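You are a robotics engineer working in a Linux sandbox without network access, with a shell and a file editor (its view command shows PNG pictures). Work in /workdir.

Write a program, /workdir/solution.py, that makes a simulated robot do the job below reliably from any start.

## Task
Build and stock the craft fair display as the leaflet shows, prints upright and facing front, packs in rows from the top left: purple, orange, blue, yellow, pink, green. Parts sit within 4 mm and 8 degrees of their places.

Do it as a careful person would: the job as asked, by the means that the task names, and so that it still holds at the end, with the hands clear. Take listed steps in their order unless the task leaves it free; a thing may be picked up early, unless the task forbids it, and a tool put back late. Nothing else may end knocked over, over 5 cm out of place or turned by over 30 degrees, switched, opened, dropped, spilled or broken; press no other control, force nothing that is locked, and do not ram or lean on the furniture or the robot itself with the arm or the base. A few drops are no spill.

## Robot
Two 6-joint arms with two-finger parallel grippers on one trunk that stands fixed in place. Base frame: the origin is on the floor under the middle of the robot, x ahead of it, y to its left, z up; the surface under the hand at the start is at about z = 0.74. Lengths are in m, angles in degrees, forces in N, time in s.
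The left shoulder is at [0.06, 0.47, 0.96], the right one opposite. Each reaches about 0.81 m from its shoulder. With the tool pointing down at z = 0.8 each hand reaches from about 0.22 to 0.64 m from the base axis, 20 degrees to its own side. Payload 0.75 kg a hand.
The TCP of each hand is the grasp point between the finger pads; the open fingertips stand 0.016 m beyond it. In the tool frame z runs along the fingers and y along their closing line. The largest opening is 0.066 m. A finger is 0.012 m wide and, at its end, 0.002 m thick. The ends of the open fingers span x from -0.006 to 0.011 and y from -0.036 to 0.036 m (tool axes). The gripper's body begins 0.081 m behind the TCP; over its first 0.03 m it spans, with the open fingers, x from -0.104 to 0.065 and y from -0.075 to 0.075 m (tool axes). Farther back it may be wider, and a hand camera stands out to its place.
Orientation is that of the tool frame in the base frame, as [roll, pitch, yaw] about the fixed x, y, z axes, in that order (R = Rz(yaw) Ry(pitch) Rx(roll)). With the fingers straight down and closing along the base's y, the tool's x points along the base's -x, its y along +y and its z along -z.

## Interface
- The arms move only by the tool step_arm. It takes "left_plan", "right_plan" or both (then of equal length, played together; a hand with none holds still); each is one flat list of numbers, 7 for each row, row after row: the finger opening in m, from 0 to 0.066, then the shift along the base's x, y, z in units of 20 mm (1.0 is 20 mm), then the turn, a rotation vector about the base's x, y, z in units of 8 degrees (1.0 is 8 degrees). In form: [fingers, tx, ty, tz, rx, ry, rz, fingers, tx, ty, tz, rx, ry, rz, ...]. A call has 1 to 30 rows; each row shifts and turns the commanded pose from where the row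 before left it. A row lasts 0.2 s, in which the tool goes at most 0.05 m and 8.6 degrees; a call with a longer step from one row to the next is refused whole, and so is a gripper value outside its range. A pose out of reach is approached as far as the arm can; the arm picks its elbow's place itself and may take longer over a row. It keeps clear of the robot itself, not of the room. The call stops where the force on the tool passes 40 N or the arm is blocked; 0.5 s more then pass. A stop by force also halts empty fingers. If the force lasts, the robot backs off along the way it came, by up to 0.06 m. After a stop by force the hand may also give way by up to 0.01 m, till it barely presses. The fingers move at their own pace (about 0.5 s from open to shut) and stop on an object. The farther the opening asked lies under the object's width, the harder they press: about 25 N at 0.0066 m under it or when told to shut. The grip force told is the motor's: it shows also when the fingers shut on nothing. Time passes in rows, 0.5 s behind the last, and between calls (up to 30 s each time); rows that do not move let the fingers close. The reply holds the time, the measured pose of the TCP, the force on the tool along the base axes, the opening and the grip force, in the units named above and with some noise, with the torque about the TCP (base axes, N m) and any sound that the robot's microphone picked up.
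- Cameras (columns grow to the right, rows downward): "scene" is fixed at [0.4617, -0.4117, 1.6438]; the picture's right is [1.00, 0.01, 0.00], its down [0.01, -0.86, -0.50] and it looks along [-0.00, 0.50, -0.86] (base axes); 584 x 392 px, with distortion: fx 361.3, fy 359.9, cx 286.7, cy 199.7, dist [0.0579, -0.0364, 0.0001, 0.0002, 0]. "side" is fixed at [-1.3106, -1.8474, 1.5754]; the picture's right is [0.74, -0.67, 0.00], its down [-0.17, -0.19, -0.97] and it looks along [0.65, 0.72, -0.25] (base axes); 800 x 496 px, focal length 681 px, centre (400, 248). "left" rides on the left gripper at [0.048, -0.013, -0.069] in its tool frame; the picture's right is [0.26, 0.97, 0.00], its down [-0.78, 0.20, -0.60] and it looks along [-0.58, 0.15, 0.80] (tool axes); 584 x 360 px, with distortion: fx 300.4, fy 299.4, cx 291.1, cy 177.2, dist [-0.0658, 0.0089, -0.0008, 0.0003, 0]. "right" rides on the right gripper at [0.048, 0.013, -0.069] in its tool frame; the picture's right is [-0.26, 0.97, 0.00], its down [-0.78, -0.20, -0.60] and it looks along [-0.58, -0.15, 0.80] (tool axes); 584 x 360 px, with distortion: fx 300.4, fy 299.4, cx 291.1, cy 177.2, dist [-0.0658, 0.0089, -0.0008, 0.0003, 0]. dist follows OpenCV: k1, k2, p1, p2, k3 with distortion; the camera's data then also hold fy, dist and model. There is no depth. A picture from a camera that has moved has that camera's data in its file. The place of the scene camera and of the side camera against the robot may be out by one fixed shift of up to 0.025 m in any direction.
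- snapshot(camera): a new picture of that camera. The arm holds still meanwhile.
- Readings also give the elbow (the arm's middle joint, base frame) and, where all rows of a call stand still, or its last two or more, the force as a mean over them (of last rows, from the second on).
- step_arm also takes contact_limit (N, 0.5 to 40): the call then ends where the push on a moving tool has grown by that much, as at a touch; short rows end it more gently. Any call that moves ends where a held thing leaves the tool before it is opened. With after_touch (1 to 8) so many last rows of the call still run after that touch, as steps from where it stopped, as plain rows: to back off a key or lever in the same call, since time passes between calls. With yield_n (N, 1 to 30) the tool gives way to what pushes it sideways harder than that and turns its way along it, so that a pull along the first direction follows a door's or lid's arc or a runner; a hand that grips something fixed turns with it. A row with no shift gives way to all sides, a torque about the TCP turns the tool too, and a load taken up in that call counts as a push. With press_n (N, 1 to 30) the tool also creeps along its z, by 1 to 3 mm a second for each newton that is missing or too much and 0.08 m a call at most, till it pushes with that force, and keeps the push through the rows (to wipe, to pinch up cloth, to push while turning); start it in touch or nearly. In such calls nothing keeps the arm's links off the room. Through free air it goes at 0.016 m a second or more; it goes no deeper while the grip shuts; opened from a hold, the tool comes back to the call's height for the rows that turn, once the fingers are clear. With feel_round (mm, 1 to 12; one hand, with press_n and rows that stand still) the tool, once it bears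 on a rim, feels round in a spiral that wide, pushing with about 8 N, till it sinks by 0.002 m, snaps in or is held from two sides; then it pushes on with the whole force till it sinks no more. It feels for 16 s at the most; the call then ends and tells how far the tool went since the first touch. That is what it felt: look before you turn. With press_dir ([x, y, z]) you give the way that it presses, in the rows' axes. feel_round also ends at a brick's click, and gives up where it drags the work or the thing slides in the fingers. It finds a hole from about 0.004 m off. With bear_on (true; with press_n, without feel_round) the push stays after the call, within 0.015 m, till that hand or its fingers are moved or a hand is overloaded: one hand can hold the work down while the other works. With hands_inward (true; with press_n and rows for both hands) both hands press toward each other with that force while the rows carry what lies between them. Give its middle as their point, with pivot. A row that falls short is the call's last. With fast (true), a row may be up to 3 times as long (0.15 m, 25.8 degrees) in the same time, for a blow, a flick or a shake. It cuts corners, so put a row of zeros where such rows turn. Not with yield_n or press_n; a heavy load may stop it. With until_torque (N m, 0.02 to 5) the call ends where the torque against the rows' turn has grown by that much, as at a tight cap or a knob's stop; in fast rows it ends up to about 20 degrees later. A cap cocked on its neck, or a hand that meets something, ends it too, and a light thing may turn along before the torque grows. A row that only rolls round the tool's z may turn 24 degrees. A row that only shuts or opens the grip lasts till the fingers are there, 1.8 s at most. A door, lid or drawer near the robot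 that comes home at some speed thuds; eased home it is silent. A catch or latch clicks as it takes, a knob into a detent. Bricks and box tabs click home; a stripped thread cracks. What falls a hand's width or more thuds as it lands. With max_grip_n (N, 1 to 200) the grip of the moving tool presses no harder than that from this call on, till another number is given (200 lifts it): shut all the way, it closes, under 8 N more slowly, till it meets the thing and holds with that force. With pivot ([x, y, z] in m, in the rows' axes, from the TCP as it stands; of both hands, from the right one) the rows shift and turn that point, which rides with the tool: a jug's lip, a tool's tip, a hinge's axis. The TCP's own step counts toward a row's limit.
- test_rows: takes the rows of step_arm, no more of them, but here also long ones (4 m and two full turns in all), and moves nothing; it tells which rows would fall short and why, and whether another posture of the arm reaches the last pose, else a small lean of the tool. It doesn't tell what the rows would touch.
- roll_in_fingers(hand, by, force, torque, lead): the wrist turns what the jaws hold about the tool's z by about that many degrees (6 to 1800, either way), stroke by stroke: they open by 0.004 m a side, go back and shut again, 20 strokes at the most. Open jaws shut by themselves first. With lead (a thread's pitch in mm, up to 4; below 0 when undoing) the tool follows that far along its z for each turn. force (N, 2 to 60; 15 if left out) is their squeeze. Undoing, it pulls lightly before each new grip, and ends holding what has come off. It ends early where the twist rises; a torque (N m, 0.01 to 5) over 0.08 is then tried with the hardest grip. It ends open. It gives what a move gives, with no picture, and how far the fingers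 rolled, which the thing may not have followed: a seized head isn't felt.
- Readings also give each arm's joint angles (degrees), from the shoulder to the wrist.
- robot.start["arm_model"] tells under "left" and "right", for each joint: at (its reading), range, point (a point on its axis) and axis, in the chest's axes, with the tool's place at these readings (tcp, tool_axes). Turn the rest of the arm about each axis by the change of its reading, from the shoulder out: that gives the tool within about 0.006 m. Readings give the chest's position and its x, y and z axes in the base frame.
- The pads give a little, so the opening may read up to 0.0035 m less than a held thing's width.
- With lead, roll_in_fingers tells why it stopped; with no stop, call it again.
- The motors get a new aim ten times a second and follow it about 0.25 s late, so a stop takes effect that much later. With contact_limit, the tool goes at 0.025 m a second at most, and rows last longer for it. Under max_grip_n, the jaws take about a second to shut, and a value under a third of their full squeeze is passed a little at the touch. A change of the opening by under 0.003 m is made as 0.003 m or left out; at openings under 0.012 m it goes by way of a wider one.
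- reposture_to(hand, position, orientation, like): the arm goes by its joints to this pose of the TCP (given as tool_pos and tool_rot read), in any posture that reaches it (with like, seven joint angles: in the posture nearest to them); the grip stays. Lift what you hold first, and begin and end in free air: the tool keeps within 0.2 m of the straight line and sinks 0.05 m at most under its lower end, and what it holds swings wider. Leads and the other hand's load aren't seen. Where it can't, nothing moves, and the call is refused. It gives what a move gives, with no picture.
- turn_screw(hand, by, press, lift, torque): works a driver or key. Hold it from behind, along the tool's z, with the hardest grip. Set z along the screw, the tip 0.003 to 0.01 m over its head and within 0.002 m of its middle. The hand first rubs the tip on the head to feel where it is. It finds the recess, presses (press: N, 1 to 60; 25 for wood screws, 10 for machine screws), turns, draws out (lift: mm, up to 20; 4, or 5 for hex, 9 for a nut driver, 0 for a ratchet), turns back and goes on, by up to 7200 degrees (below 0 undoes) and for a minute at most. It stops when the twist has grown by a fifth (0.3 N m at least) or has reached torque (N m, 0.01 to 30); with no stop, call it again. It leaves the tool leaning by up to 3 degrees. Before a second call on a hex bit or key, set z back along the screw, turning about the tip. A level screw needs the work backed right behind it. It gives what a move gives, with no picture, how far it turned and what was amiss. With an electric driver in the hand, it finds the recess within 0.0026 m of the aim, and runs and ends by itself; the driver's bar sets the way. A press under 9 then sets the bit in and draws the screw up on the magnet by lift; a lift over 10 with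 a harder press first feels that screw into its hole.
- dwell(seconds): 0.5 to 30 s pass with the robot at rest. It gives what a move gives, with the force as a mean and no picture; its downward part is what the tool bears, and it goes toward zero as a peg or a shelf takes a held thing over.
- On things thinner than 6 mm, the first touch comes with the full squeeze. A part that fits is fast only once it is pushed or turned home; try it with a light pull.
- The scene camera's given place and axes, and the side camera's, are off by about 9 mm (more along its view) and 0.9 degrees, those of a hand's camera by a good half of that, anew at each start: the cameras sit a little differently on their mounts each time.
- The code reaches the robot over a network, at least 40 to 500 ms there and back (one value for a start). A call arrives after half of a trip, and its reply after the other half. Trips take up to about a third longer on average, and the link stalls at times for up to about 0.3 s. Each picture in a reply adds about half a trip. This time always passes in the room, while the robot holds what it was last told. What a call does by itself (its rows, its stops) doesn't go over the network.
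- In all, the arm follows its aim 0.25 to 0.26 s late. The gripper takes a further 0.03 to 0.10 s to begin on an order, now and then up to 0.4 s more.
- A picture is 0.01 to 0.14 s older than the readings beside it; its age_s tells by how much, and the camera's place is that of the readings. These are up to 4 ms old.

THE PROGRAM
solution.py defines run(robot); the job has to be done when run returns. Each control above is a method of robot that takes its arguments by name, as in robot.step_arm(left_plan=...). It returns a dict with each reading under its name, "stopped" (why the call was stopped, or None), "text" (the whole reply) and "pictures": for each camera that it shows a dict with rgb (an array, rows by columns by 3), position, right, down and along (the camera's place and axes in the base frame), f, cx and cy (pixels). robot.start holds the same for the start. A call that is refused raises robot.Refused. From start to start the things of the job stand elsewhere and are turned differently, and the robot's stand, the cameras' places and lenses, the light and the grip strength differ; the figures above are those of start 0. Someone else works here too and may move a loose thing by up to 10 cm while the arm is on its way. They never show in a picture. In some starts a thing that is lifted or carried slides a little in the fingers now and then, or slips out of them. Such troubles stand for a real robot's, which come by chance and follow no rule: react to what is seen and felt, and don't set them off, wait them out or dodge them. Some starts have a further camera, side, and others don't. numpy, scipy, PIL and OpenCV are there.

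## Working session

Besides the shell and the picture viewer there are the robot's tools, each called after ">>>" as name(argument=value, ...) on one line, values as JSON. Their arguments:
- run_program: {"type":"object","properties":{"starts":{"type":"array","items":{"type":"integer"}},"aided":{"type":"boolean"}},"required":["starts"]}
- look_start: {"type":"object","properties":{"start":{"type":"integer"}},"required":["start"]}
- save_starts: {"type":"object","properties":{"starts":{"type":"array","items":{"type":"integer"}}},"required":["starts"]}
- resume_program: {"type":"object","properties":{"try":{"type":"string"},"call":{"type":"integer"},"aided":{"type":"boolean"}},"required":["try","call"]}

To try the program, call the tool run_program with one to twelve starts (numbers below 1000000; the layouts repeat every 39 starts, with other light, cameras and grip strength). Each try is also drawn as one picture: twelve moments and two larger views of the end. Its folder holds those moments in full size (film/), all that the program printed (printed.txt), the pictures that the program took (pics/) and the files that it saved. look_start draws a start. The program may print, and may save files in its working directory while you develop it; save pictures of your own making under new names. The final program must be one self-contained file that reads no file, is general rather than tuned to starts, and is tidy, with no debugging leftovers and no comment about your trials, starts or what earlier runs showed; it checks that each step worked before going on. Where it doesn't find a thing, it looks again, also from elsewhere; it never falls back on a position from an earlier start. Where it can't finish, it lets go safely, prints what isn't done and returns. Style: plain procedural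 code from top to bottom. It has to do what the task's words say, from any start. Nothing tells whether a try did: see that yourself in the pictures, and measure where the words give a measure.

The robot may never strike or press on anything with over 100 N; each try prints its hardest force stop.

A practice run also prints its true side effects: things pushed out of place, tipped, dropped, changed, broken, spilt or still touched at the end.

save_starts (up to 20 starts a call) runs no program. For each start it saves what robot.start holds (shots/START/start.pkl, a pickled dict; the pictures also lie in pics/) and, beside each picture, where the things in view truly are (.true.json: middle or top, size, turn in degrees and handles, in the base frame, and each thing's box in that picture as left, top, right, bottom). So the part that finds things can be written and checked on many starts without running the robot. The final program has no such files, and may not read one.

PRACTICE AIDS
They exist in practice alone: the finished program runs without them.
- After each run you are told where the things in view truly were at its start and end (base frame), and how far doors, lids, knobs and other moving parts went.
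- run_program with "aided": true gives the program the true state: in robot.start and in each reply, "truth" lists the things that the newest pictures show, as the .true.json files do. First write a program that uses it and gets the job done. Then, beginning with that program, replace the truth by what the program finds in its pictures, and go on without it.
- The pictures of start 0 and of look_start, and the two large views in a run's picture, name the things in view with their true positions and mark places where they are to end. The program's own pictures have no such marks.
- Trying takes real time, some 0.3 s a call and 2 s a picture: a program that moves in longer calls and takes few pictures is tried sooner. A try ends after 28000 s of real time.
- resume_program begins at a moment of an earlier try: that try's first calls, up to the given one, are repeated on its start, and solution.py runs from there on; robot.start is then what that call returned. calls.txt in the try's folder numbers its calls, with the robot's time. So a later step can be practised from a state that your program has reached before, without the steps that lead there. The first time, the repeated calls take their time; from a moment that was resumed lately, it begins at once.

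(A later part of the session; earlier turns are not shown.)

```bash
cd /workdir; cat src/10_geo.py src/20_shape.py src/30_kit.py
```

```text
import itertools
from functools import lru_cache
from types import SimpleNamespace as Bag

import cv2
import numpy as np
from scipy.optimize import least_squares
from scipy.spatial import ConvexHull
from scipy.spatial.transform import Rotation


# ---------------------------------------------------------------- rigid motions (mm, 4x4)

X, Y, Z = np.eye(3)


def length(v):
    return np.linalg.norm(v, axis=-1)


def unit(v):
    v = np.asarray(v, float)
    return v / (length(v)[..., None] + 1e-12)


def turn(axis, degrees):
    return Rotation.from_rotvec(np.multiply.outer(degrees, axis), degrees=True).as_matrix()


def frame(p=(0, 0, 0), R=np.eye(3)):
    T = np.tile(np.eye(4), np.broadcast_shapes(np.shape(p)[:-1], np.shape(R)[:-2]) + (1, 1))
    T[..., :3, 3], T[..., :3, :3] = p, R
    return T


def inv(T):
    R = np.swapaxes(T[..., :3, :3], -1, -2)
    return frame(-(R @ T[..., :3, 3:])[..., 0], R)


def put(T, points):
    """Points carried by a frame, or by each of several frames."""
    origin = T[..., :3, 3] if np.ndim(points) == 1 or T.ndim == 2 else T[..., None, :3, 3]
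    return np.asarray(points, float) @ np.swapaxes(T[..., :3, :3], -1, -2) + origin


def from_six(v):
    """A shift in mm and a rotation vector in degrees, as a frame."""
    v = np.asarray(v, float)
    return frame(v[..., :3], Rotation.from_rotvec(v[..., 3:], degrees=True).as_matrix())


def to_six(T):
    return np.concatenate([T[..., :3, 3], Rotation.from_matrix(T[..., :3, :3]).as_rotvec(degrees=True)], -1)


def raised(T, height):
    return frame(Z * height) @ T


def drawn_back(T, distance):
    return T @ frame(-Z * distance)


def gap(A, B):
    """Distance and angle between two frames."""
    v = to_six(inv(A) @ B)
    return length(v[..., :3]), length(v[..., 3:])


def carry_over(T):
    """The matrix that gives a small motion of a frame as the motion of the frame T that rides on it."""
    R = T[:3, :3].T
    return np.block([[R, np.radians(R @ np.cross(np.eye(3), T[:3, 3]).T)], [0 * R, R]])


# ---------------------------------------------------------------- shapes: convex solids and edges

SPACING = 1.5
DARK, MIXED, LIGHT = -1, 0, 1


def around(middle, half):
    return middle - half, middle + half


def corners(x, y, z):
    return np.array(list(itertools.product(x, y, z)), float)


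def edge(a, b, n1, n2, dark=(0, 0, 0), lift=(0, 0, 0), rule=0):
    """An edge between two faces. dark points to its darker side, if known; lift leads out of the solid.
    rule 0: seen with either face; 1: with the first; 2: with the first while the second is turned away;
    3: with just one of them, as the outline of a round thing is."""
    return np.r_[a, b, unit(n1), unit(n2), dark, lift, rule].astype(float)


def prism_edges(profile, axis, lo, hi):
    """Edges of a counter-clockwise profile drawn out along an axis; the profile uses the two other axes."""
    u, v = [np.eye(3)[i] for i in range(3) if i != axis]
    w = np.eye(3)[axis]
    points = [a * u + b * v for a, b in profile]
    normals = []
    for a, b in zip(points, points[1:] + points[:1]):
        normals.append(unit(((b - a) @ v) * u - ((b - a) @ u) * v))
    out = []
    for i, (a, b) in enumerate(zip(points, points[1:] + points[:1])):
        out.append(edge(a + lo * w, b + lo * w, normals[i], -w))
        out.append(edge(a + hi * w, b + hi * w, normals[i], w))
        if normals[i] @ normals[i - 1] < 0.5:
            out.append(edge(a + lo * w, a + hi * w, normals[i], normals[i - 1]))
    return out


def box_edges(x, y, z):
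    return prism_edges([(x[0], y[0]), (x[1], y[0]), (x[1], y[1]), (x[0], y[1])], 2, *z)


def slot_edges(x, y, top, chamfer):
    """The rim of a chamfered slot in a level face."""
    out = []
    ring = np.array([(x[0], y[0], top), (x[1], y[0], top), (x[1], y[1], top), (x[0], y[1], top)], float)
    for a, b in zip(ring, np.roll(ring, -1, 0)):
        inward = np.cross(Z, unit(b - a))
        slope = inward + Z
        out.append(edge(a - chamfer * Z, b - chamfer * Z, slope, inward, inward, chamfer * Z, rule=1))
        out.append(edge(a - chamfer * inward, b - chamfer * inward, Z, slope, inward, rule=2))
    return out


def make_shape(solids, edges, tone):
    """solids: the corner points of each convex piece."""
    hulls = [np.unique(ConvexHull(s).equations.round(5), axis=0) for s in solids]
    planes = np.tile([0, 0, 1, -1e6], (len(hulls), max(map(len, hulls)), 1)).astype(np.float32)
    for row, hull in zip(planes, hulls):
        row[:len(hull)] = hull
    edges = np.array(edges).reshape(-1, 19)
    size = length(edges[:, 3:6] - edges[:, :3])
    count = np.maximum(1, np.round(size / SPACING)).astype(int)
    index = np.repeat(np.arange(len(edges)), count)
    share = (np.arange(len(index)) - np.repeat(np.cumsum(count) - count, count) + 0.5) / count[index]
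    e = edges[index]
    points = np.vstack(solids)
    centre = (points.min(0) + points.max(0)) / 2
    return Bag(solids=solids, planes=planes, tone=tone, centre=centre, half=points.max(0) - centre,
               radius=length(points - centre).max(),
               p=e[:, :3] + share[:, None] * (e[:, 3:6] - e[:, :3]), along=unit(e[:, 3:6] - e[:, :3]),
               end=np.minimum(share, 1 - share) * size[index], n1=e[:, 6:9], n2=e[:, 9:12],
               dark=e[:, 12:15], lift=e[:, 15:18] + 0.25 * unit(e[:, 6:9] + e[:, 9:12]), rule=e[:, 18])


def block(x, y, z, tone, more=()):
    return make_shape([corners(x, y, z)], box_edges(x, y, z) + list(more), tone)


def ray_hits(shape, origin, rays):
    """For each ray origin + t * ray, the t at which it enters the shape (inf if it misses)."""
    out = np.full(len(rays), np.inf)
    to = shape.centre - origin
    ahead = np.maximum(unit(rays) @ to, 0)
    near = np.flatnonzero(to @ to - ahead ** 2 < shape.radius ** 2)
    if len(near):
        normals = shape.planes[..., :3]
        rate = (normals.reshape(-1, 3) @ rays[near].T.astype(np.float32)).reshape(*normals.shape[:2], -1)
        rate[np.abs(rate) < 1e-7] = 1e-7
        t = -(normals @ origin + shape.planes[..., 3]).astype(np.float32)[..., None] / rate
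        enter = np.where(rate < 0, t, -np.inf).max(1)
        leave = np.where(rate > 0, t, np.inf).min(1)
        out[near] = np.where((enter < leave) & (enter > 0), enter, np.inf).min(0)
    return out


def distance_to(shape, points):
    """Signed distance of points from a shape; near its corners it comes out a little short."""
    heights = shape.planes[..., :3].reshape(-1, 3) @ points.reshape(-1, 3).T.astype(np.float32)
    heights = heights.reshape(*shape.planes.shape[:2], -1) + shape.planes[..., 3:]
    return heights.max(1).min(0).reshape(points.shape[:-1])


def box_distance(shape, points):
    return length(np.maximum(np.abs(points - shape.centre) - shape.half, 0))


def skin(solids, spacing):
    """Points all over the solids, those on corners and edges preferred."""
    rims, faces = [], []
    for solid in solids:
        for triangle in solid[ConvexHull(solid).simplices]:
            n = int(1.5 * length(triangle - np.roll(triangle, 1, 0)).max() / spacing) + 1
            i, j = np.triu_indices(n + 1)
            weights = np.c_[i, j - i, n - j] / n
            rims.append(weights[weights.min(1) == 0] @ triangle)
            faces.append(weights @ triangle)
    points = np.vstack(list(solids) + rims + faces)
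    first = np.unique(np.round(points / spacing), axis=0, return_index=True)[1]
    return points[np.union1d(first, np.arange(sum(map(len, solids))))]


def make_cloud(points):
    """Points in small bundles, so that most of them need not be looked at singly."""
    groups = [points]
    while len(groups[0]) > 24:
        groups = [half for g in groups for half in np.array_split(g[np.argsort(g[:, np.ptp(g, axis=0).argmax()])], 2)]
    bundles = np.array([np.resize(g, (max(map(len, groups)), 3)) for g in groups])
    centres, centre = (bundles.min(1) + bundles.max(1)) / 2, (points.min(0) + points.max(0)) / 2
    return Bag(bundles=bundles, centres=centres, radii=length(bundles - centres[:, None]).max(1),
               centre=centre, radius=length(points - centre).max())


def close_in(room, cloud, frames, obstacles):
    """Lower room to the distance from the obstacles of the cloud, set at each of the frames."""
    middles = put(frames, cloud.centre)
    for shape, T in obstacles:
        to_shape = inv(T)
        rows = np.flatnonzero((box_distance(shape, put(to_shape, middles)) - cloud.radius < room) & (room > 0))
        if not len(rows):
            continue
        F = to_shape @ frames[rows]
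        centres = put(F, cloud.centres)
        i, k = np.nonzero(box_distance(shape, centres) - cloud.radii < room[rows, None])
        if not len(i):
            continue
        rough = distance_to(shape, centres[i, k])
        np.minimum.at(room, rows[i], rough + cloud.radii[k])
        near = (rough - cloud.radii[k] < room[rows[i]]) & (room[rows[i]] > 0)
        if near.any():
            i, k = i[near], k[near]
            np.minimum.at(room, rows[i], distance_to(shape, put(F[i], cloud.bundles[k])).min(1))


# ---------------------------------------------------------------- the hand and the arm's links, as shapes

PAD = np.array([3.8, 0, 9.0])
WIDE_OPEN = 66


@lru_cache(None)
def finger_shape(side):
    """A finger at zero opening, in the tool's frame."""
    mirror = np.array([1, side, 1])
    a, b, c, d = np.array([(-1.24, .14, 16.2), (8.79, .14, 16.2), (8.79, 1.85, 16.2), (-1.24, 1.85, 16.2)]) * mirror
    e, f, g, h = np.array([(-19.6, 5.1, -36), (18.96, 5.1, -36), (19.26, 24.3, -36), (-17, 24.3, -36)]) * mirror
    inner, outer, near, far = np.array([(0, -1, -.08), (0, 1, .33), (1, 0, .25), (-1, 0, .33)]) * mirror
    solids = [np.array([a, b, c, d, e, f, g, h]),
              np.vstack([[e, f, g, h], corners((-23, 27), (6, 27), (-48, -59)) * mirror]),
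              corners((-19, 18), (7, 27), (-59, -75)) * mirror]
    edges = [edge(a, b, inner, Z), edge(a, e, inner, far), edge(c, g, near, outer), edge(b, f, inner, near)]
    return make_shape(solids, edges, DARK)


@lru_cache(None)
def palm_shape(side):
    wrist = [(x, y, z) for x, y in turn(Z, np.arange(8) * 45.0)[:, :2, 0] * 40 for z in (-138, -225)]
    mount = [(x, y, z) for y in (-24, 24) for x, z in [(-100, -99), (-62, -112), (-72, -138), (-112, -120)]]
    return make_shape([corners((-18, 20), (-74, 74), (-73, -102)), corners((-40, 20), (-17, 17), (-96, -140)),
                       corners((18, 66), (2 * side, 25 * side), (-68, -93)), np.array(mount),
                       corners((-75, -30), (-16, 16), (-114, -140)), np.array(wrist)], [], DARK)


@lru_cache(None)
def palm_skin(side):
    return skin(palm_shape(side).solids, 9)


@lru_cache(None)
def hand_shape(side, opening):
    solids = [s + Y * k * opening / 2 for k in (-1, 1) for s in finger_shape(k).solids]
    shape = make_shape(solids + palm_shape(side).solids, [], DARK)
    shape.cloud = make_cloud(np.vstack([skin(solids, 5), palm_skin(side)]))
    return shape


@lru_cache(None)
def link_shapes():
    upper = make_shape([corners((-30, 30), (-40, 40), (0, 320)), corners((-30, 90), (-40, 40), (265, 335))], [], DARK)
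    fore = make_shape([corners((-32, 32), (-36, 36), (-30, 325))], [], DARK)
    for shape in (upper, fore):
        shape.cloud = make_cloud(skin(shape.solids, 22))
    return upper, fore


# ---------------------------------------------------------------- the kit
# The board's frame lies on the mat under the middle of the base: x to the back, y to the left, z up.
# A part's frame lies at the middle of its lower end, with the board's axes when the part is in its place.

STEPS = [(-48, 26), (-10, 50), (28, 74)]
SIDE_SLOTS = [85, -85]
SIGN_SLOT, TAG_SLOT, POCKET = (60, 0, 140), (-48, 141, 2), (-42.5, -142.2, 2)
RACKS = [(15, -205, 3), (15, -253, 3)]
SIGN_HOLDER, TAG_HOLDER = (85, 310, 2), (-130, 130, 2)
PACK_HOLDERS = [(x, y, 2) for x in (-115, -20, 75) for y in (-315, -393)]
SHELF_HEIGHT, NOTCH_DEPTH, PACK_DEPTH = 22, 5, 12
PACK_HUES = {'purple': 272, 'orange': 22, 'blue': 208, 'yellow': 48, 'pink': 335, 'green': 140}


def fixture_shapes():
    """What stands fast on the table, by name."""
    slots = [e for y in SIDE_SLOTS for e in slot_edges((-45.5, 45.5), around(y, 3.5), 14, 1.5)]
    slots += slot_edges(around(TAG_SLOT[0], 2), around(TAG_SLOT[1], 23.5), 14, 1.5)
    slots += slot_edges(around(POCKET[0], 18.2), around(POCKET[1], 18.2), 14, 1.5)
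    mat = [(-190, 130), (-435, 435), (-8, -0.4)]
    shapes = {'table': make_shape([corners((-220, 600), (-560, 560), (-40, -8))], [], LIGHT),
              'mat': make_shape([corners(*mat)], [e for e in box_edges(*mat) if min(e[2], e[5]) > -4], DARK),
              'base': block((-76, 76), (-170, 170), (0, 14), LIGHT, slots)}
    holders = [(p, 72, 14, 13.8) for p in RACKS] + [(p, 11, 37, 13.8) for p in PACK_HOLDERS]
    holders += [(SIGN_HOLDER, 11, 117, 15.7), (TAG_HOLDER, 10.5, 29.5, 13.8)]
    for k, (p, x, y, top) in enumerate(holders):
        shapes[f'holder {k}'] = block(around(p[0], x), around(p[1], y), (0, top), LIGHT)
    return shapes


def side_shape():
    outline = [(-70, 11), (-45, 11), (-45, 0), (45, 0), (45, 11), (71, 11), (71, 161), (64.5, 161), (62.5, 159),
               (62.5, 137), (57.5, 137), (57.5, 159), (55.5, 161), (49.2, 161)]
    pieces = [[(-45, 0), (45, 0), (45, 11), (-45, 11)], [(-70, 11), (71, 11), (71, 23), (-70, 23)],
              [(38.6, 71), (71, 71), (71, 137), (45.9, 137), (38.6, 85)],
              [(45.9, 137), (57.5, 137), (57.5, 161), (49.2, 161)], [(62.5, 137), (71, 137), (71, 161), (62.5, 161)]]
    for k, (x, z) in reversed(list(enumerate(STEPS))):
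        z, front = z - 3, x - 24 if k else -70
        lip = [(x - 10.6, z), (x - 10.6, z + 8), (x - 12.6, z + 10), (front, z + 10)]
        outline += [(x + 10.6, z + 14), (x + 10.6, z)] + lip
        pieces.append(lip + [(front - 1.7 * (k > 0), z)])
        if k:
            pieces.append([(x - 27.4, z - 24), (71, z - 24), (71, z), (x - 25.7, z), (x - 27.4, z - 10)])
    solids = [np.array([(x, y, z) for x, z in piece for y in (-3, 3)], float) for piece in pieces]
    return make_shape(solids, prism_edges(outline, 1, -3, 3), LIGHT)


def shelf_shape():
    notch = [(-5.6, 0), (-3.8, 1.8), (-3.8, NOTCH_DEPTH), (3.8, NOTCH_DEPTH), (3.8, 1.8), (5.6, 0)]
    outline = [(-110, 0)] + [(c + y, z) for c in (-85, 85) for y, z in notch]
    outline += [(110, 0), (110, SHELF_HEIGHT), (-110, SHELF_HEIGHT)]
    slots = [e for y in (-40, 40) for e in slot_edges((-2.8, 2.8), around(y, 31), SHELF_HEIGHT, 1.5)]
    solids = [corners((-10, 10), (-110, 110), (NOTCH_DEPTH, SHELF_HEIGHT))]
    solids += [corners((-10, 10), y, (0, NOTCH_DEPTH)) for y in [(-110, -88.8), (-81.2, 81.2), (88.8, 110)]]
    return make_shape(solids, prism_edges(outline, 0, -10, 10) + slots, LIGHT)


def spray_shape():
    """A square bottle with round corners, a collar, a cap, and a ring on its +x side."""
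    def ring_of(radius, count=24):
        return turn(Z, (np.arange(count) + 0.5) * 360 / count)[:, :, 0] * radius

    def tube(ring, low, high, ends):
        normals = unit(np.cross(np.roll(ring, -1, 0) - ring, Z))
        out = [edge(p + low * Z, p + high * Z, n, m, rule=3) for p, n, m in zip(ring, normals, np.roll(normals, 1, 0))]
        for z, face in ends:
            out += [edge(a + z * Z, b + z * Z, n, face) for a, b, n in zip(ring, np.roll(ring, -1, 0), normals)]
        return out

    def solid(*levels):
        return np.vstack([ring + z * Z for ring, z in levels])

    body = ring_of(7) + 10 * np.sign(ring_of(1))
    hull, collar, cap = ring_of(7.4, 8) + 10 * np.sign(ring_of(1, 8)), ring_of(12.3, 12), ring_of(10.8, 12)
    edges = tube(body, 2, 57, [(0, -Z)]) + tube(ring_of(12), 66, 80, [(65.5, -Z)])
    edges += tube(ring_of(10.5), 81, 101, [(102, Z)]) + box_edges((12, 18), (-1.5, 1.5), (69, 75))
    loop = np.array([22, 0, 78]) + ring_of(10, 12)[:, [0, 2, 1]]
    edges += [edge(a, b, Y, -Y) for a, b in zip(loop, np.roll(loop, -1, 0))]
    solids = [solid((hull, 0), (hull, 58), (collar, 65)), solid((collar, 65), (collar, 80)), solid((cap, 80), (cap, 102))]
    shape = make_shape(solids, edges, MIXED)
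    shape.bulk = make_shape(solids + [corners((11, 32.5), (-1.5, 1.5), (67, 89))], [], MIXED)
    return shape


def grid(x, y, z):
    return corners(*(np.atleast_1d(v) for v in (x, y, z)))


def make_kind(shape, pinches, seat, depth, turns=(0,)):
    """pinches: for each way of taking it, the closing axis, the width, the points and a surcharge.
    seat: the points that meet the mouth of its slot; depth: how far they go in; turns: equal ways round."""
    bulk = getattr(shape, 'bulk', shape)
    frames, widths, costs = [], [], []
    for axis, width, points, surcharge in pinches:
        reference = Z if abs(axis[2]) < 0.5 else X
        ways = turn(axis, np.arange(0, 360, 15.0)) @ reference
        for y in (axis, -axis):
            R = np.stack([np.cross(y, ways), np.broadcast_to(y, ways.shape), ways], -1)
            frames.append((frame(points[:, None], R) @ frame(-PAD)).reshape(-1, 4, 4))
            widths += [width] * len(frames[-1])
            costs += [surcharge] * len(frames[-1])
    frames, widths = np.concatenate(frames), np.array(widths)
    room = np.full(len(frames), 8.0)
    for side, back in itertools.product((-1, 1), (0, 20)):
        close_in(room, make_cloud(palm_skin(side)), drawn_back(frames, back), [(bulk, np.eye(4))])
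    for width, back in itertools.product(np.unique(widths), (0, 12, 24)):
        spare = np.where(widths == width, 2.0, -1)
        close_in(spare, hand_shape(1, opening_for(width)).cloud, drawn_back(frames, back), [(bulk, np.eye(4))])
        room[(widths == width) & (spare < 2)] = 0
    keep = room >= 8
    return Bag(shape=shape, bulk=bulk, cloud=make_cloud(skin(bulk.solids, 6)), seat=np.array(seat, float),
               depth=depth, turns=turns, grips=Bag(T=frames[keep], width=widths[keep], cost=np.array(costs)[keep]))


def opening_for(width):
    return int(min(width + 12, WIDE_OPEN))


def part_kinds():
    def band(half, y, z, dark):
        return [edge((-half, -y, z), (-half, y, z), -X, -X, dark=dark)]

    side = side_shape()
    faces = grid(np.arange(-62, 70, 12.0), 0, np.r_[19, 30:160:12.0])
    faces = faces[(distance_to(side, faces[:, None] + turn(Y, np.arange(8) * 45.0) @ X * 6.5) < 1e-3).all(1)]
    round_grips = [(axis, 21, grid(0, 0, 93), 2) for axis in turn(Z, np.arange(0, 180, 15.0)) @ X]
    return {
        'side': make_kind(side, [(Y, 6, faces, 0)], [(-45, 0, 0), (45, 0, 0)], 11),
        'shelf': make_kind(shelf_shape(), [(X, 20, grid(0, np.r_[-100, -75:76:12.5, 100], (11, 15)), 0),
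                                           (Z, 22, grid((-3, 3), (-100, -75, 0, 75, 100), 11), 1)],
                           [(0, -85, 0), (0, 85, 0)], 5, (0, 180)),
        'sign': make_kind(block((-2, 2), (-110, 110), (0, 64), DARK),
                          [(X, 4, grid(0, np.arange(-100, 101, 12.5), (10, 40, 54)), 0)],
                          [(0, -85, 0), (0, 85, 0)], 24),
        'pack': make_kind(block((-2, 2), (-29.8, 29.8), (0, 62), MIXED, band(2, 29.8, 48, Z)),
                          [(X, 4, grid(0, (-21, -10, 0, 10, 21), (9, 30, 42, 53)), 0),
                           (Y, 60, grid(0, 0, (22, 30, 38, 46, 54)), 1)], [(0, -30, 0), (0, 30, 0)], PACK_DEPTH),
        'tag': make_kind(block((-1.5, 1.5), (-22.5, 22.5), (0, 60), LIGHT, band(1.5, 22.5, 53.6, Z)),
                         [(X, 3, grid(0, (-13, 0, 13), (9, 30, 40, 51)), 0),
                          (Y, 45, grid(0, 0, (30, 40, 50)), 3)], [(0, -22, 0), (0, 22, 0)], 12),
        'spray': make_kind(spray_shape(), [(axis, 34, grid(0, 0, (14, 26, 38, 50)), 0) for axis in (X, Y)] + round_grips,
                           corners((-14, 14), (-14, 14), (0,)), 12),
    }
```

```bash
cd /workdir; cat src/40_fit.py src/50_arm.py
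```

```text
# ---------------------------------------------------------------- fitting shapes to pictures
# A node is a frame with a Gaussian prior. A view has a chain of nodes that leads to its camera,
# and items: shapes, each with the chain of nodes that leads to it.

def node(T, sigma=None, cov=None):
    if sigma is not None:
        cov = np.diag(np.square(np.asarray(sigma, float)))
    return Bag(T=T.copy(), T0=T.copy(), cov=cov, post=cov)


def spread(mm, degrees):
    return [mm] * 3 + [degrees] * 3


def chain_frame(chain):
    T = np.eye(4)
    for n in chain:
        T = T @ n.T
    return T


def item(shape, chain, name=''):
    return Bag(shape=shape, chain=list(chain), name=name)


def make_view(picture, chain):
    lens = (picture['f'], picture.get('fy', picture['f']), picture['cx'], picture['cy'],
            np.array(picture.get('dist', np.zeros(5)), float))
    return Bag(rgb=np.asarray(picture['rgb'], np.float32), lens=lens, chain=list(chain), items=[])


def project(view, points):
    """Pixels of points that are given in the camera's frame."""
    fx, fy, cx, cy, (k1, k2, p1, p2, k3) = view.lens
    x, y = (points[..., i] / np.maximum(points[..., 2], 1.0) for i in (0, 1))
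    r2 = np.minimum(x * x + y * y, 2.0)
    k = 1 + r2 * (k1 + r2 * (k2 + r2 * k3))
    return np.stack([fx * (x * k + 2 * p1 * x * y + p2 * (r2 + 2 * x * x)) + cx,
                     fy * (y * k + p1 * (r2 + 2 * y * y) + 2 * p2 * x * y) + cy], -1)


def pixel_rays(view, pixels):
    fx, fy, cx, cy, dist = view.lens
    K = np.array([[fx, 0, cx], [0, fy, cy], [0, 0, 1]])
    xy = cv2.undistortPoints(np.asarray(pixels, float).reshape(-1, 1, 2), K, dist).reshape(-1, 2)
    return np.c_[xy, np.ones(len(xy))]


def in_picture(view, pixels, margin=3):
    h, w = view.rgb.shape[:2]
    return ((pixels >= margin) & (pixels <= np.array([w, h]) - 1 - margin)).all(-1)


def colours_at(view, pixels):
    pixels = pixels.astype(np.float32)
    return cv2.remap(view.rgb, pixels[..., 0], pixels[..., 1], cv2.INTER_LINEAR, borderMode=cv2.BORDER_REPLICATE)


def cast(view, rays, skip=()):
    """The first item that each ray of the camera meets: its t and its number (-1 for none)."""
    camera = chain_frame(view.chain)
    first, which = np.full(len(rays), np.inf), np.full(len(rays), -1)
    for k, it in enumerate(view.items):
        if it.name not in skip:
            T = inv(chain_frame(it.chain)) @ camera
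            t = ray_hits(it.shape, T[:3, 3], rays @ T[:3, :3].T)
            which[t < first] = k
            first = np.minimum(first, t)
    return first, which


def edge_samples(view, chosen, step):
    """Points on the visible edges of the chosen items, about step pixels apart, in the camera's frame."""
    to_camera = inv(chain_frame(view.chain))
    rows = []
    for k in chosen:
        s, T = view.items[k].shape, to_camera @ chain_frame(view.items[k].chain)
        sight = unit(inv(T)[:3, 3] - s.p)
        f1, f2 = (sight * s.n1).sum(1), (sight * s.n2).sum(1)
        seen = np.choose(s.rule.astype(int),
                         [np.maximum(f1, f2) > 0.03, f1 > 0.03, (f1 > 0.03) & (f2 < 0), f1 * f2 < 0])
        p = put(T, s.p)
        i = np.flatnonzero(seen & (p[:, 2] > 15) & in_picture(view, project(view, p)))
        along = s.along[i] @ T[:3, :3].T
        run = project(view, p[i] + along * 0.05) - project(view, p[i] - along * 0.05)
        scale = length(run) * 10
        keep = (np.diff(np.floor(np.cumsum(scale * SPACING) / step), prepend=0) > 0) & (s.end[i] * scale > 1.5)
        i, run = i[keep], unit(run[keep])
        rows.append(np.c_[p[i], put(T, s.p[i] + s.lift[i]), s.dark[i] @ T[:3, :3].T, run[:, 1], -run[:, 0],
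                          np.full(len(i), k), i, (f1[i] > 0) & (f2[i] > 0)])
    rows = np.vstack(rows)
    p, probe, dark, normal = rows[:, :3], rows[:, 3:6], rows[:, 6:9], rows[:, 9:11]
    own = rows[:, 11].astype(int)
    aside = np.c_[normal, np.zeros(len(p))] * probe[:, 2:] * 2.5 / view.lens[0]
    t, which = cast(view, np.vstack([probe, p + aside, p - aside]))
    t, which = t.reshape(3, -1), which.reshape(3, -1)
    covered = (t[1:] < 0.97) & (which[1:] != own)
    keep = (t[0] > 0.999) & ~covered.any(0)
    tones = np.array([it.shape.tone for it in view.items] + [MIXED])[which]
    polarity = np.where(tones[1] * tones[2] < 0, tones[1], 0)
    towards_dark = ((project(view, p + 0.1 * dark) - project(view, p)) * normal).sum(1)
    polarity = np.where(np.abs(dark).sum(1) > 0, -np.sign(towards_dark), polarity)
    return Bag(p=p[keep], normal=normal[keep], item=own[keep], sample=rows[keep, 12].astype(int),
               crease=rows[keep, 13] > 0, polarity=polarity[keep], pixel=project(view, p[keep]))


def edge_candidates(view, s, reach, count):
    """The strongest steps in colour across each sample: their offsets in pixels, and their weights."""
    offsets = np.arange(-reach - 1.5, reach + 1.6, 0.5)
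    line = s.pixel[:, None] + offsets[:, None] * s.normal[:, None]
    run = np.c_[-s.normal[:, 1], s.normal[:, 0]][:, None]
    strips = [colours_at(view, line + k * run) for k in (-2, -1, 0, 1, 2)]
    profile = sum(strips) / 5
    rise = profile[:, 3:] - profile[:, :-3]
    size = np.sqrt((rise ** 2).mean(2))
    slant = np.sqrt(((strips[3] + strips[4] - strips[0] - strips[1]) ** 2).mean(2))[:, 1:-2] / 4
    before, middle, after = size[:, :-2], size[:, 1:-1], size[:, 2:]
    contrast = middle / (4 + 0.035 * profile[:, 2:-3].mean(2))
    weight = np.clip(contrast - 0.6, 0, None) ** 2
    weight = weight / (weight + 2) / (1 + (slant[:, 1:-1] / (0.45 * middle + 1)) ** 4)
    weight *= (middle >= before) & (middle > after) & in_picture(view, line[:, 2:-3], 2)
    weight *= np.where(rise[:, 1:-1].sum(2) * s.polarity[:, None] < 0, 0.03, 1)
    weight *= 0.4 + 0.6 * middle / (cv2.dilate(middle, np.ones((1, 13))) + 1e-6)
    fine = 0.25 * (before - after) / np.minimum(before - 2 * middle + after, -1e-6)
    best = np.argsort(-weight, 1)[:, :count]
    where = offsets[2:-3] + 0.25 + np.clip(fine, -0.25, 0.25)
    return np.take_along_axis(where, best, 1), np.take_along_axis(weight, best, 1)


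def edge_pull(view, s):
    """How far each sample moves along its normal, in pixels, for each mm along the camera's axes."""
    nudge = 0.05 * np.eye(3)[:, None]
    return ((project(view, s.p + nudge) - project(view, s.p - nudge)) * s.normal).sum(2).T * 10


def edge_jacobian(view, s, free):
    """How far each sample moves along its normal, in pixels, for each motion of each free node."""
    pull = edge_pull(view, s)
    to_camera = inv(chain_frame(view.chain))
    J = np.zeros((len(s.p), 6 * len(free)))
    chains = [(view.chain, np.ones(len(s.p), bool), -1)]
    chains += [(view.items[k].chain, s.item == k, 1) for k in np.unique(s.item)]
    for chain, rows, sign in chains:
        T = to_camera
        for n in chain:
            T = T @ n.T
            for j in [j for j, f in enumerate(free) if f is n]:
                J[rows, 6 * j:6 * j + 3] += sign * pull[rows] @ T[:3, :3]
                lever = np.cross(s.p[rows] - T[:3, 3], pull[rows])
                J[rows, 6 * j + 3:6 * j + 6] += sign * np.radians(lever @ T[:3, :3])
    return J


def moves_with(view, it, free):
    return any(any(n is f for n in it.chain) != any(n is f for n in view.chain) for f in free)


def measure(views, free, names, cov, step, most):
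    """Look for the edges of the named items (all, without names) as far as cov lets them stray."""
    parts = []
    for v, view in enumerate(views):
        chosen = [k for k, it in enumerate(view.items)
                  if len(it.shape.p) and (names is None or it.name in names) and moves_with(view, it, free)]
        s = edge_samples(view, chosen, step) if chosen else None
        if s is None or not len(s.p):
            continue
        J = edge_jacobian(view, s, free)
        stray = np.sqrt(((J @ cov) * J).sum(1))
        reach = int(np.clip(3 * np.percentile(stray, 90) + 2.5, 3, 70))
        where, weight = edge_candidates(view, s, reach, most)
        parts.append((J, where, weight, stray, np.array([view.items[k].name for k in s.item]), s.crease,
                      np.full(len(J), v), s.pixel, s.normal, s.sample))
    if not parts:
        return None
    fields = ('J', 'where', 'weight', 'stray', 'name', 'crease', 'view', 'pixel', 'normal', 'sample')
    return Bag(**{f: np.concatenate(column) for f, column in zip(fields, zip(*parts))})


EDGE_NOISE = 1.2


def settle(m, starts, mean, info, widths):
    """Pull each start toward the edge candidates, ever more narrowly. Gives the results and their scores."""
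    d, J = starts.copy(), m.J
    outer = (J[:, :, None] * J[:, None, :]).reshape(len(J), -1) if len(d) > 1 else None
    for width in widths:
        miss = (m.where[None] - (d @ J.T)[:, :, None]).astype(np.float32)
        like = m.weight * np.exp(-0.5 * (miss / width) ** 2)
        total = like.sum(2) + 0.12
        trust = np.where(m.crease, 0.5, 1) / max(EDGE_NOISE, 2 * width) ** 2
        w, pull = like.sum(2) / total * trust, (like * miss).sum(2) / total * trust
        A = info + ((w @ outer).reshape(len(d), *info.shape) if len(d) > 1 else ((J.T * w) @ J)[None])
        d = d + np.linalg.solve(A, (pull @ J + (mean - d) @ info)[..., None])[..., 0]
    score = np.log(total / 0.12).sum(1) - 1.5 * (((d - mean) @ info) * (d - mean)).sum(1)
    return d, score, A, like.sum(2)


def fit(views, free, names=None, tries=40, rounds=3):
    """Move the free nodes until the items' edges lie on the edges in the pictures.
    With tries, the whole of the priors is searched first. Gives the last measurement, or None."""
    size = 6 * len(free)
    prior = np.zeros((size, size))
    for j, n in enumerate(free):
        prior[6 * j:6 * j + 6, 6 * j:6 * j + 6] = n.cov
    info, rng, m = np.linalg.inv(prior), np.random.default_rng(0), None
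    for k in range(rounds):
        mean = np.concatenate([to_six(inv(n.T) @ n.T0) for n in free])
        wide = k == 0 and tries > 0
        m = measure(views, free, names, prior if wide else 0 * prior, 7 if wide else 4, 5 if wide else 2)
        if m is None:
            return None
        if wide:
            starts = mean + rng.standard_normal((tries, size)) @ np.linalg.cholesky(prior).T
            starts[0] = 0
            top = np.clip(np.median(m.stray) * 0.5, 1.5, 8)
            d, score, A, like = settle(m, starts, mean, info, np.geomspace(top, 0.8, 10))
        else:
            d, score, A, like = settle(m, np.zeros((1, size)), mean, info,
                                       [1.5, 1.2, 1, 0.8, 0.6] if k < rounds - 1 else [0.8, 0.6, 0.5, 0.5, 0.5])
        best = np.argmax(score)
        m.cov, m.score, m.found = np.linalg.inv(A[best]), score[best], like[best] > 0.1
        for j, n in enumerate(free):
            n.T = n.T @ from_six(d[best, 6 * j:6 * j + 6])
            n.post = m.cov[6 * j:6 * j + 6, 6 * j:6 * j + 6]
    return m


# ---------------------------------------------------------------- the arms: kinematics and their errors
# q is always as the motors read it. The pictures tell where the shoulder stands on the board,
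# and how the true joints and the true tool differ from the readings.

SHOULDER, ELBOW, FOREARM, WRIST_TO_TCP = np.array([60, -470, 960]), np.array([59.5, 0, 300]), 300, 199.8
JOINTS = [(2, 0 * Z), (1, 0 * Z), (1, ELBOW), (2, FOREARM * Z), (1, 0 * Z), (2, 0 * Z)]
LOW, HIGH = np.array([-170, -95, 22, -165, 13, -168]), np.array([170, 66, 165, 165, 120, 168])
MOUNTS = {'left': [47.82, -12.71, -69.54, -31.16, -23.97, 72.44], 'right': [47.92, 12.8, -69.62, -25.68, -33.36, 100.79]}
ERROR_SIZES = np.r_[18, 18, 5, 0.15, 0.15, 1.5, spread(1.2, 0.25), 1.5, 1, 1, 3, 2.5, 3, 0.01, 0.3, 0.3, 1, 1, 0.01]
UNMODELLED = np.diag(np.square(spread(0.35, 0.08)))


def spin(axis, degrees):
    i, j, a = (axis + 1) % 3, (axis + 2) % 3, np.radians(degrees)
    T = np.tile(np.eye(4), np.shape(a) + (1, 1))
    T[..., i, i] = T[..., j, j] = np.cos(a)
    T[..., j, i], T[..., i, j] = np.sin(a), -np.sin(a)
    return T


def links(side, q):
    """The frames of the six joints and of the tool, from the shoulder."""
    frames = [np.eye(4)]
    for j, (axis, step) in enumerate(JOINTS):
        frames.append(frames[-1] @ frame(step) @ spin(axis, q[..., j] * (side if axis == 2 else 1)))
    return frames[1:] + [frames[-1] @ frame(WRIST_TO_TCP * Z)]


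def solve_joints(side, T):
    """Joints that bring the tool to T, from the shoulder; beyond its reach the arm is stretched."""
    wrist = T[..., :3, 3] - WRIST_TO_TCP * T[..., :3, 2]
    upper, crook = length(ELBOW), np.arctan2(ELBOW[0], ELBOW[2])
    bend = np.arccos(np.clip((length(wrist) ** 2 - upper ** 2 - FOREARM ** 2) / (2 * upper * FOREARM), -1, 1))
    lift = (np.arctan2(length(wrist[..., :2]), wrist[..., 2]) - crook
            - np.arctan2(FOREARM * np.sin(bend), upper + FOREARM * np.cos(bend)))
    q1, q2, q3 = np.degrees([np.arctan2(wrist[..., 1], wrist[..., 0]), lift, bend + crook])
    M = spin(1, -q2 - q3) @ spin(2, -q1) @ T
    q4, q5, q6 = np.degrees([np.arctan2(M[..., 1, 2], M[..., 0, 2]), np.arccos(np.clip(M[..., 2, 2], -1, 1)),
                             np.arctan2(M[..., 2, 1], -M[..., 2, 0])])
    return np.stack([side * q1, q2, q3, side * q4, q5, side * q6], -1)


def leverage(side, q):
    """The lever of the hand's weight about each joint, in half metres."""
    frames = links(side, q)
    weight = put(frames[-1], -100 * Z)
    return np.stack([np.cross(F[..., :3, axis], F[..., :3, 3] - weight)[..., 2] * (side if axis == 2 else 1)
                     for F, (axis, _) in zip(frames, JOINTS)], -1) / 500


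def error_model(arm, errors):
    """The errors are those of the shoulder's place, of the tool, of the joints' zeros, and the joints' sag."""
    return dict(side=arm.side, errors=errors, base=arm.first_base @ from_six(errors[:6]), tip=from_six(errors[6:12]),
                rest=np.zeros(6))


def joint_errors(arm, q):
    return arm.errors[12:18] + arm.errors[18:] * leverage(arm.side, q) + arm.rest


def arm_frames(arm, q):
    """Where the upper arm, the forearm and the tool truly are on the board."""
    frames = links(arm.side, q + joint_errors(arm, q))
    return arm.base @ frames[1], arm.base @ frames[2], arm.base @ frames[-1] @ arm.tip


def tool_at(arm, q):
    return arm_frames(arm, q)[2]


def joints_for(arm, T):
    q = solve_joints(arm.side, inv(arm.base) @ T @ inv(arm.tip))
    return q - joint_errors(arm, q - arm.errors[12:18])


def take_pose(arm, T):
    """Take in a reading of the tool's pose in the robot's frame."""
    q = solve_joints(arm.side, inv(arm.shoulder) @ T)
    arm.q, arm.rest = q, arm.rest * np.exp(-length(q - arm.q) / 40)
    arm.node.T = tool_at(arm, q)


def place_arm(arm, base):
    """Begin to learn the arm's errors afresh, from a rough place of its shoulder."""
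    arm.first_base, arm.fixes, arm.cov = base, [], np.diag(ERROR_SIZES ** 2)
    vars(arm).update(error_model(arm, np.zeros(24)))
    arm.node.T = tool_at(arm, arm.q)


def doubt_tool(arm):
    tools = np.array([tool_at(Bag(**error_model(arm, arm.errors + step)), arm.q) for step in 0.01 * np.eye(25, 24)])
    J = to_six(inv(tools[24]) @ tools[:24]).T * 100
    arm.node.T0, arm.node.cov = arm.node.T, J @ arm.cov @ J.T + UNMODELLED


def learn_errors(arm):
    """Keep what a fit has found out about the tool's pose, and fit the arm's errors to all such findings."""
    n, prior = arm.node, np.linalg.inv(arm.node.cov)
    found = np.linalg.inv(np.linalg.inv(n.post) - 0.999 * prior)
    arm.fixes.append((arm.q, inv(n.T), found @ prior @ to_six(inv(n.T) @ n.T0),
                      np.linalg.inv(np.linalg.cholesky(found + UNMODELLED))))
    q, back, shift, weight = map(np.array, zip(*(arm.fixes[:8] + arm.fixes[8:][-60:])))

    def misfit(errors):
        miss = np.einsum('kij,kj->ki', weight, to_six(back @ tool_at(Bag(**error_model(arm, errors)), q)) + shift)
        return np.r_[(miss / (1 + length(miss)[:, None] ** 2 / 25) ** 0.25).ravel(), errors / ERROR_SIZES]

    result = least_squares(misfit, arm.errors, x_scale=ERROR_SIZES, ftol=1e-2, max_nfev=20)
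    vars(arm).update(error_model(arm, result.x), cov=np.linalg.inv(result.jac.T @ result.jac))
    arm.rest = joints_for(arm, n.T) - arm.q


def read_tool(reply, name):
    R = Rotation.from_euler('xyz', reply[name + '_tool_rot'], degrees=True).as_matrix()
    return frame(np.array(reply[name + '_tool_pos']) * 1000, R)


def nearest_turn(columns):
    U, _, V = np.linalg.svd(np.column_stack(columns))
    return U @ V


def read_camera(picture):
    return frame(np.array(picture['position']) * 1000, nearest_turn([picture[k] for k in ('right', 'down', 'along')]))


def make_arm(start, name, side):
    shoulder, model = frame(SHOULDER * [1, side, 1]), start['arm_model'][name]
    tool = frame(np.array(model['tcp']) * 1000 + SHOULDER[2] * Z, nearest_turn(model['tool_axes']))
    q = solve_joints(side, inv(shoulder) @ tool)
    arm = Bag(name=name, side=side, shoulder=shoulder, node=node(tool), q=q, plan=[q], rows=[], part=None,
              aim=tool, aim_known=False, bias=np.zeros(6), heading=np.zeros(6), opening=WIDE_OPEN,
              width=start[name + '_width'] * 1000, stated_mount=inv(tool) @ read_camera(start['pictures'][name]),
              mount=node(from_six(MOUNTS[name]), [3.5, 3.5, 7, 0.4, 0.4, 0.4]))
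    place_arm(arm, shoulder)
    return arm


# ---------------------------------------------------------------- moving
# Rows are queued for each arm and then played together. A joint stays short of its aim by a slack that
# depends on the way it last went, by a droop under the hand's weight, and by a bias that is learned
# from each stop in free air.

SLACK, LOADED_SLACK = np.array([0.13, 0.2, 0.35, 0.12, 0.22, 0.15]), np.array([0, 0.65, 0, 0, 0, 0])
DROOP = np.array([0, -1.25, -0.55, -0.5, -0.6, 0])


def aim_for(arm, q):
    lever = leverage(arm.side, q)
    lead = arm.bias + DROOP * lever + (SLACK + LOADED_SLACK * np.abs(lever)) * arm.heading
    return arm.shoulder @ links(arm.side, q + lead)[-1]


def add_rows(arm, path):
    for k, q in enumerate(path):
        ahead = path[min(k + 1, len(path) - 1)] - arm.plan[-1]
        arm.heading = np.where(np.abs(ahead) > 0.2 * SLACK + 0.1 * LOADED_SLACK, np.sign(ahead), arm.heading)
        aim = aim_for(arm, q)
        shift, swing = aim[:3, 3] - arm.aim[:3, 3], to_six(aim @ inv(arm.aim))[3:]
        n = int(max(length(shift) / 49, length(swing) / 8.5)) + 1
        arm.rows += [[arm.opening / 1000, *(shift / 20 / n), *(swing / 8 / n)]] * n
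        arm.plan += [q] * n
        arm.aim = aim


def pause(arm, rows):
    arm.rows += [[arm.opening / 1000, 0, 0, 0, 0, 0, 0]] * rows
    arm.plan += arm.plan[-1:] * rows


def set_opening(arm, opening, rows=0):
    arm.opening = opening
    pause(arm, rows)


def glide(arm, T, step=12):
    """Queue a straight move of the tool, in rows of about step mm."""
    start = tool_at(arm, arm.plan[-1])
    move = to_six(inv(start) @ T)
    n = int(max(length(move[:3]) / step, length(move[3:]) / 4)) + 1
    path = joints_for(arm, start @ from_six(np.outer(np.arange(1, n + 1) / n, move)))
    add_rows(arm, np.clip(path, LOW - [4, 4, 5, 5, 8, 5], HIGH + [4, 3, 5, 5, 4, 5]))


def play(world, touching=()):
    """Run the queued rows. The arms in touching may bear on something. Gives the reason of a stop, or None."""
    moving = [arm for arm in world.arms if arm.rows]
    count, stopped = max([len(arm.rows) + 1 for arm in moving], default=0), None
    for arm in moving:
        pause(arm, count - len(arm.rows))
    for first in range(0, count, 30):
        reply = world.robot.step_arm(**{arm.name + '_plan': [float(v) for row in arm.rows[first:first + 30] for v in row]
                                        for arm in moving})
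        for arm in world.arms:
            take_pose(arm, read_tool(reply, arm.name))
            arm.width = reply[arm.name + '_width'] * 1000
        stopped = reply['stopped'] or ('out of reach' if 'out of reach' in reply['text'] else None)
        if stopped:
            break
    for arm in world.arms:
        free = arm.rows and all(arm is not other for other in touching)
        if (arm.rows and stopped) or (free and not arm.aim_known):
            arm.heading = arm.heading * (not stopped)
            arm.aim, arm.aim_known = aim_for(arm, arm.q), not stopped
        elif free:
            arm.bias = np.clip(arm.bias + 0.7 * (arm.plan[-1] - arm.q), -6, 6)
        arm.plan, arm.rows = [arm.q], []
    return stopped


def line_up(world, arm, T, points, axes, allowed, tries=4):
    """Correct the tool till the points that ride on it are, along the axes, within allowed of where T has them."""
    for k in range(tries + 1):
        miss = (np.abs((put(arm.node.T, points) - put(T, points)) @ axes) / allowed).max()
        if miss < 1 + 0.25 * k or k == tries:
            return miss
        glide(arm, T, 6)
        play(world)
```

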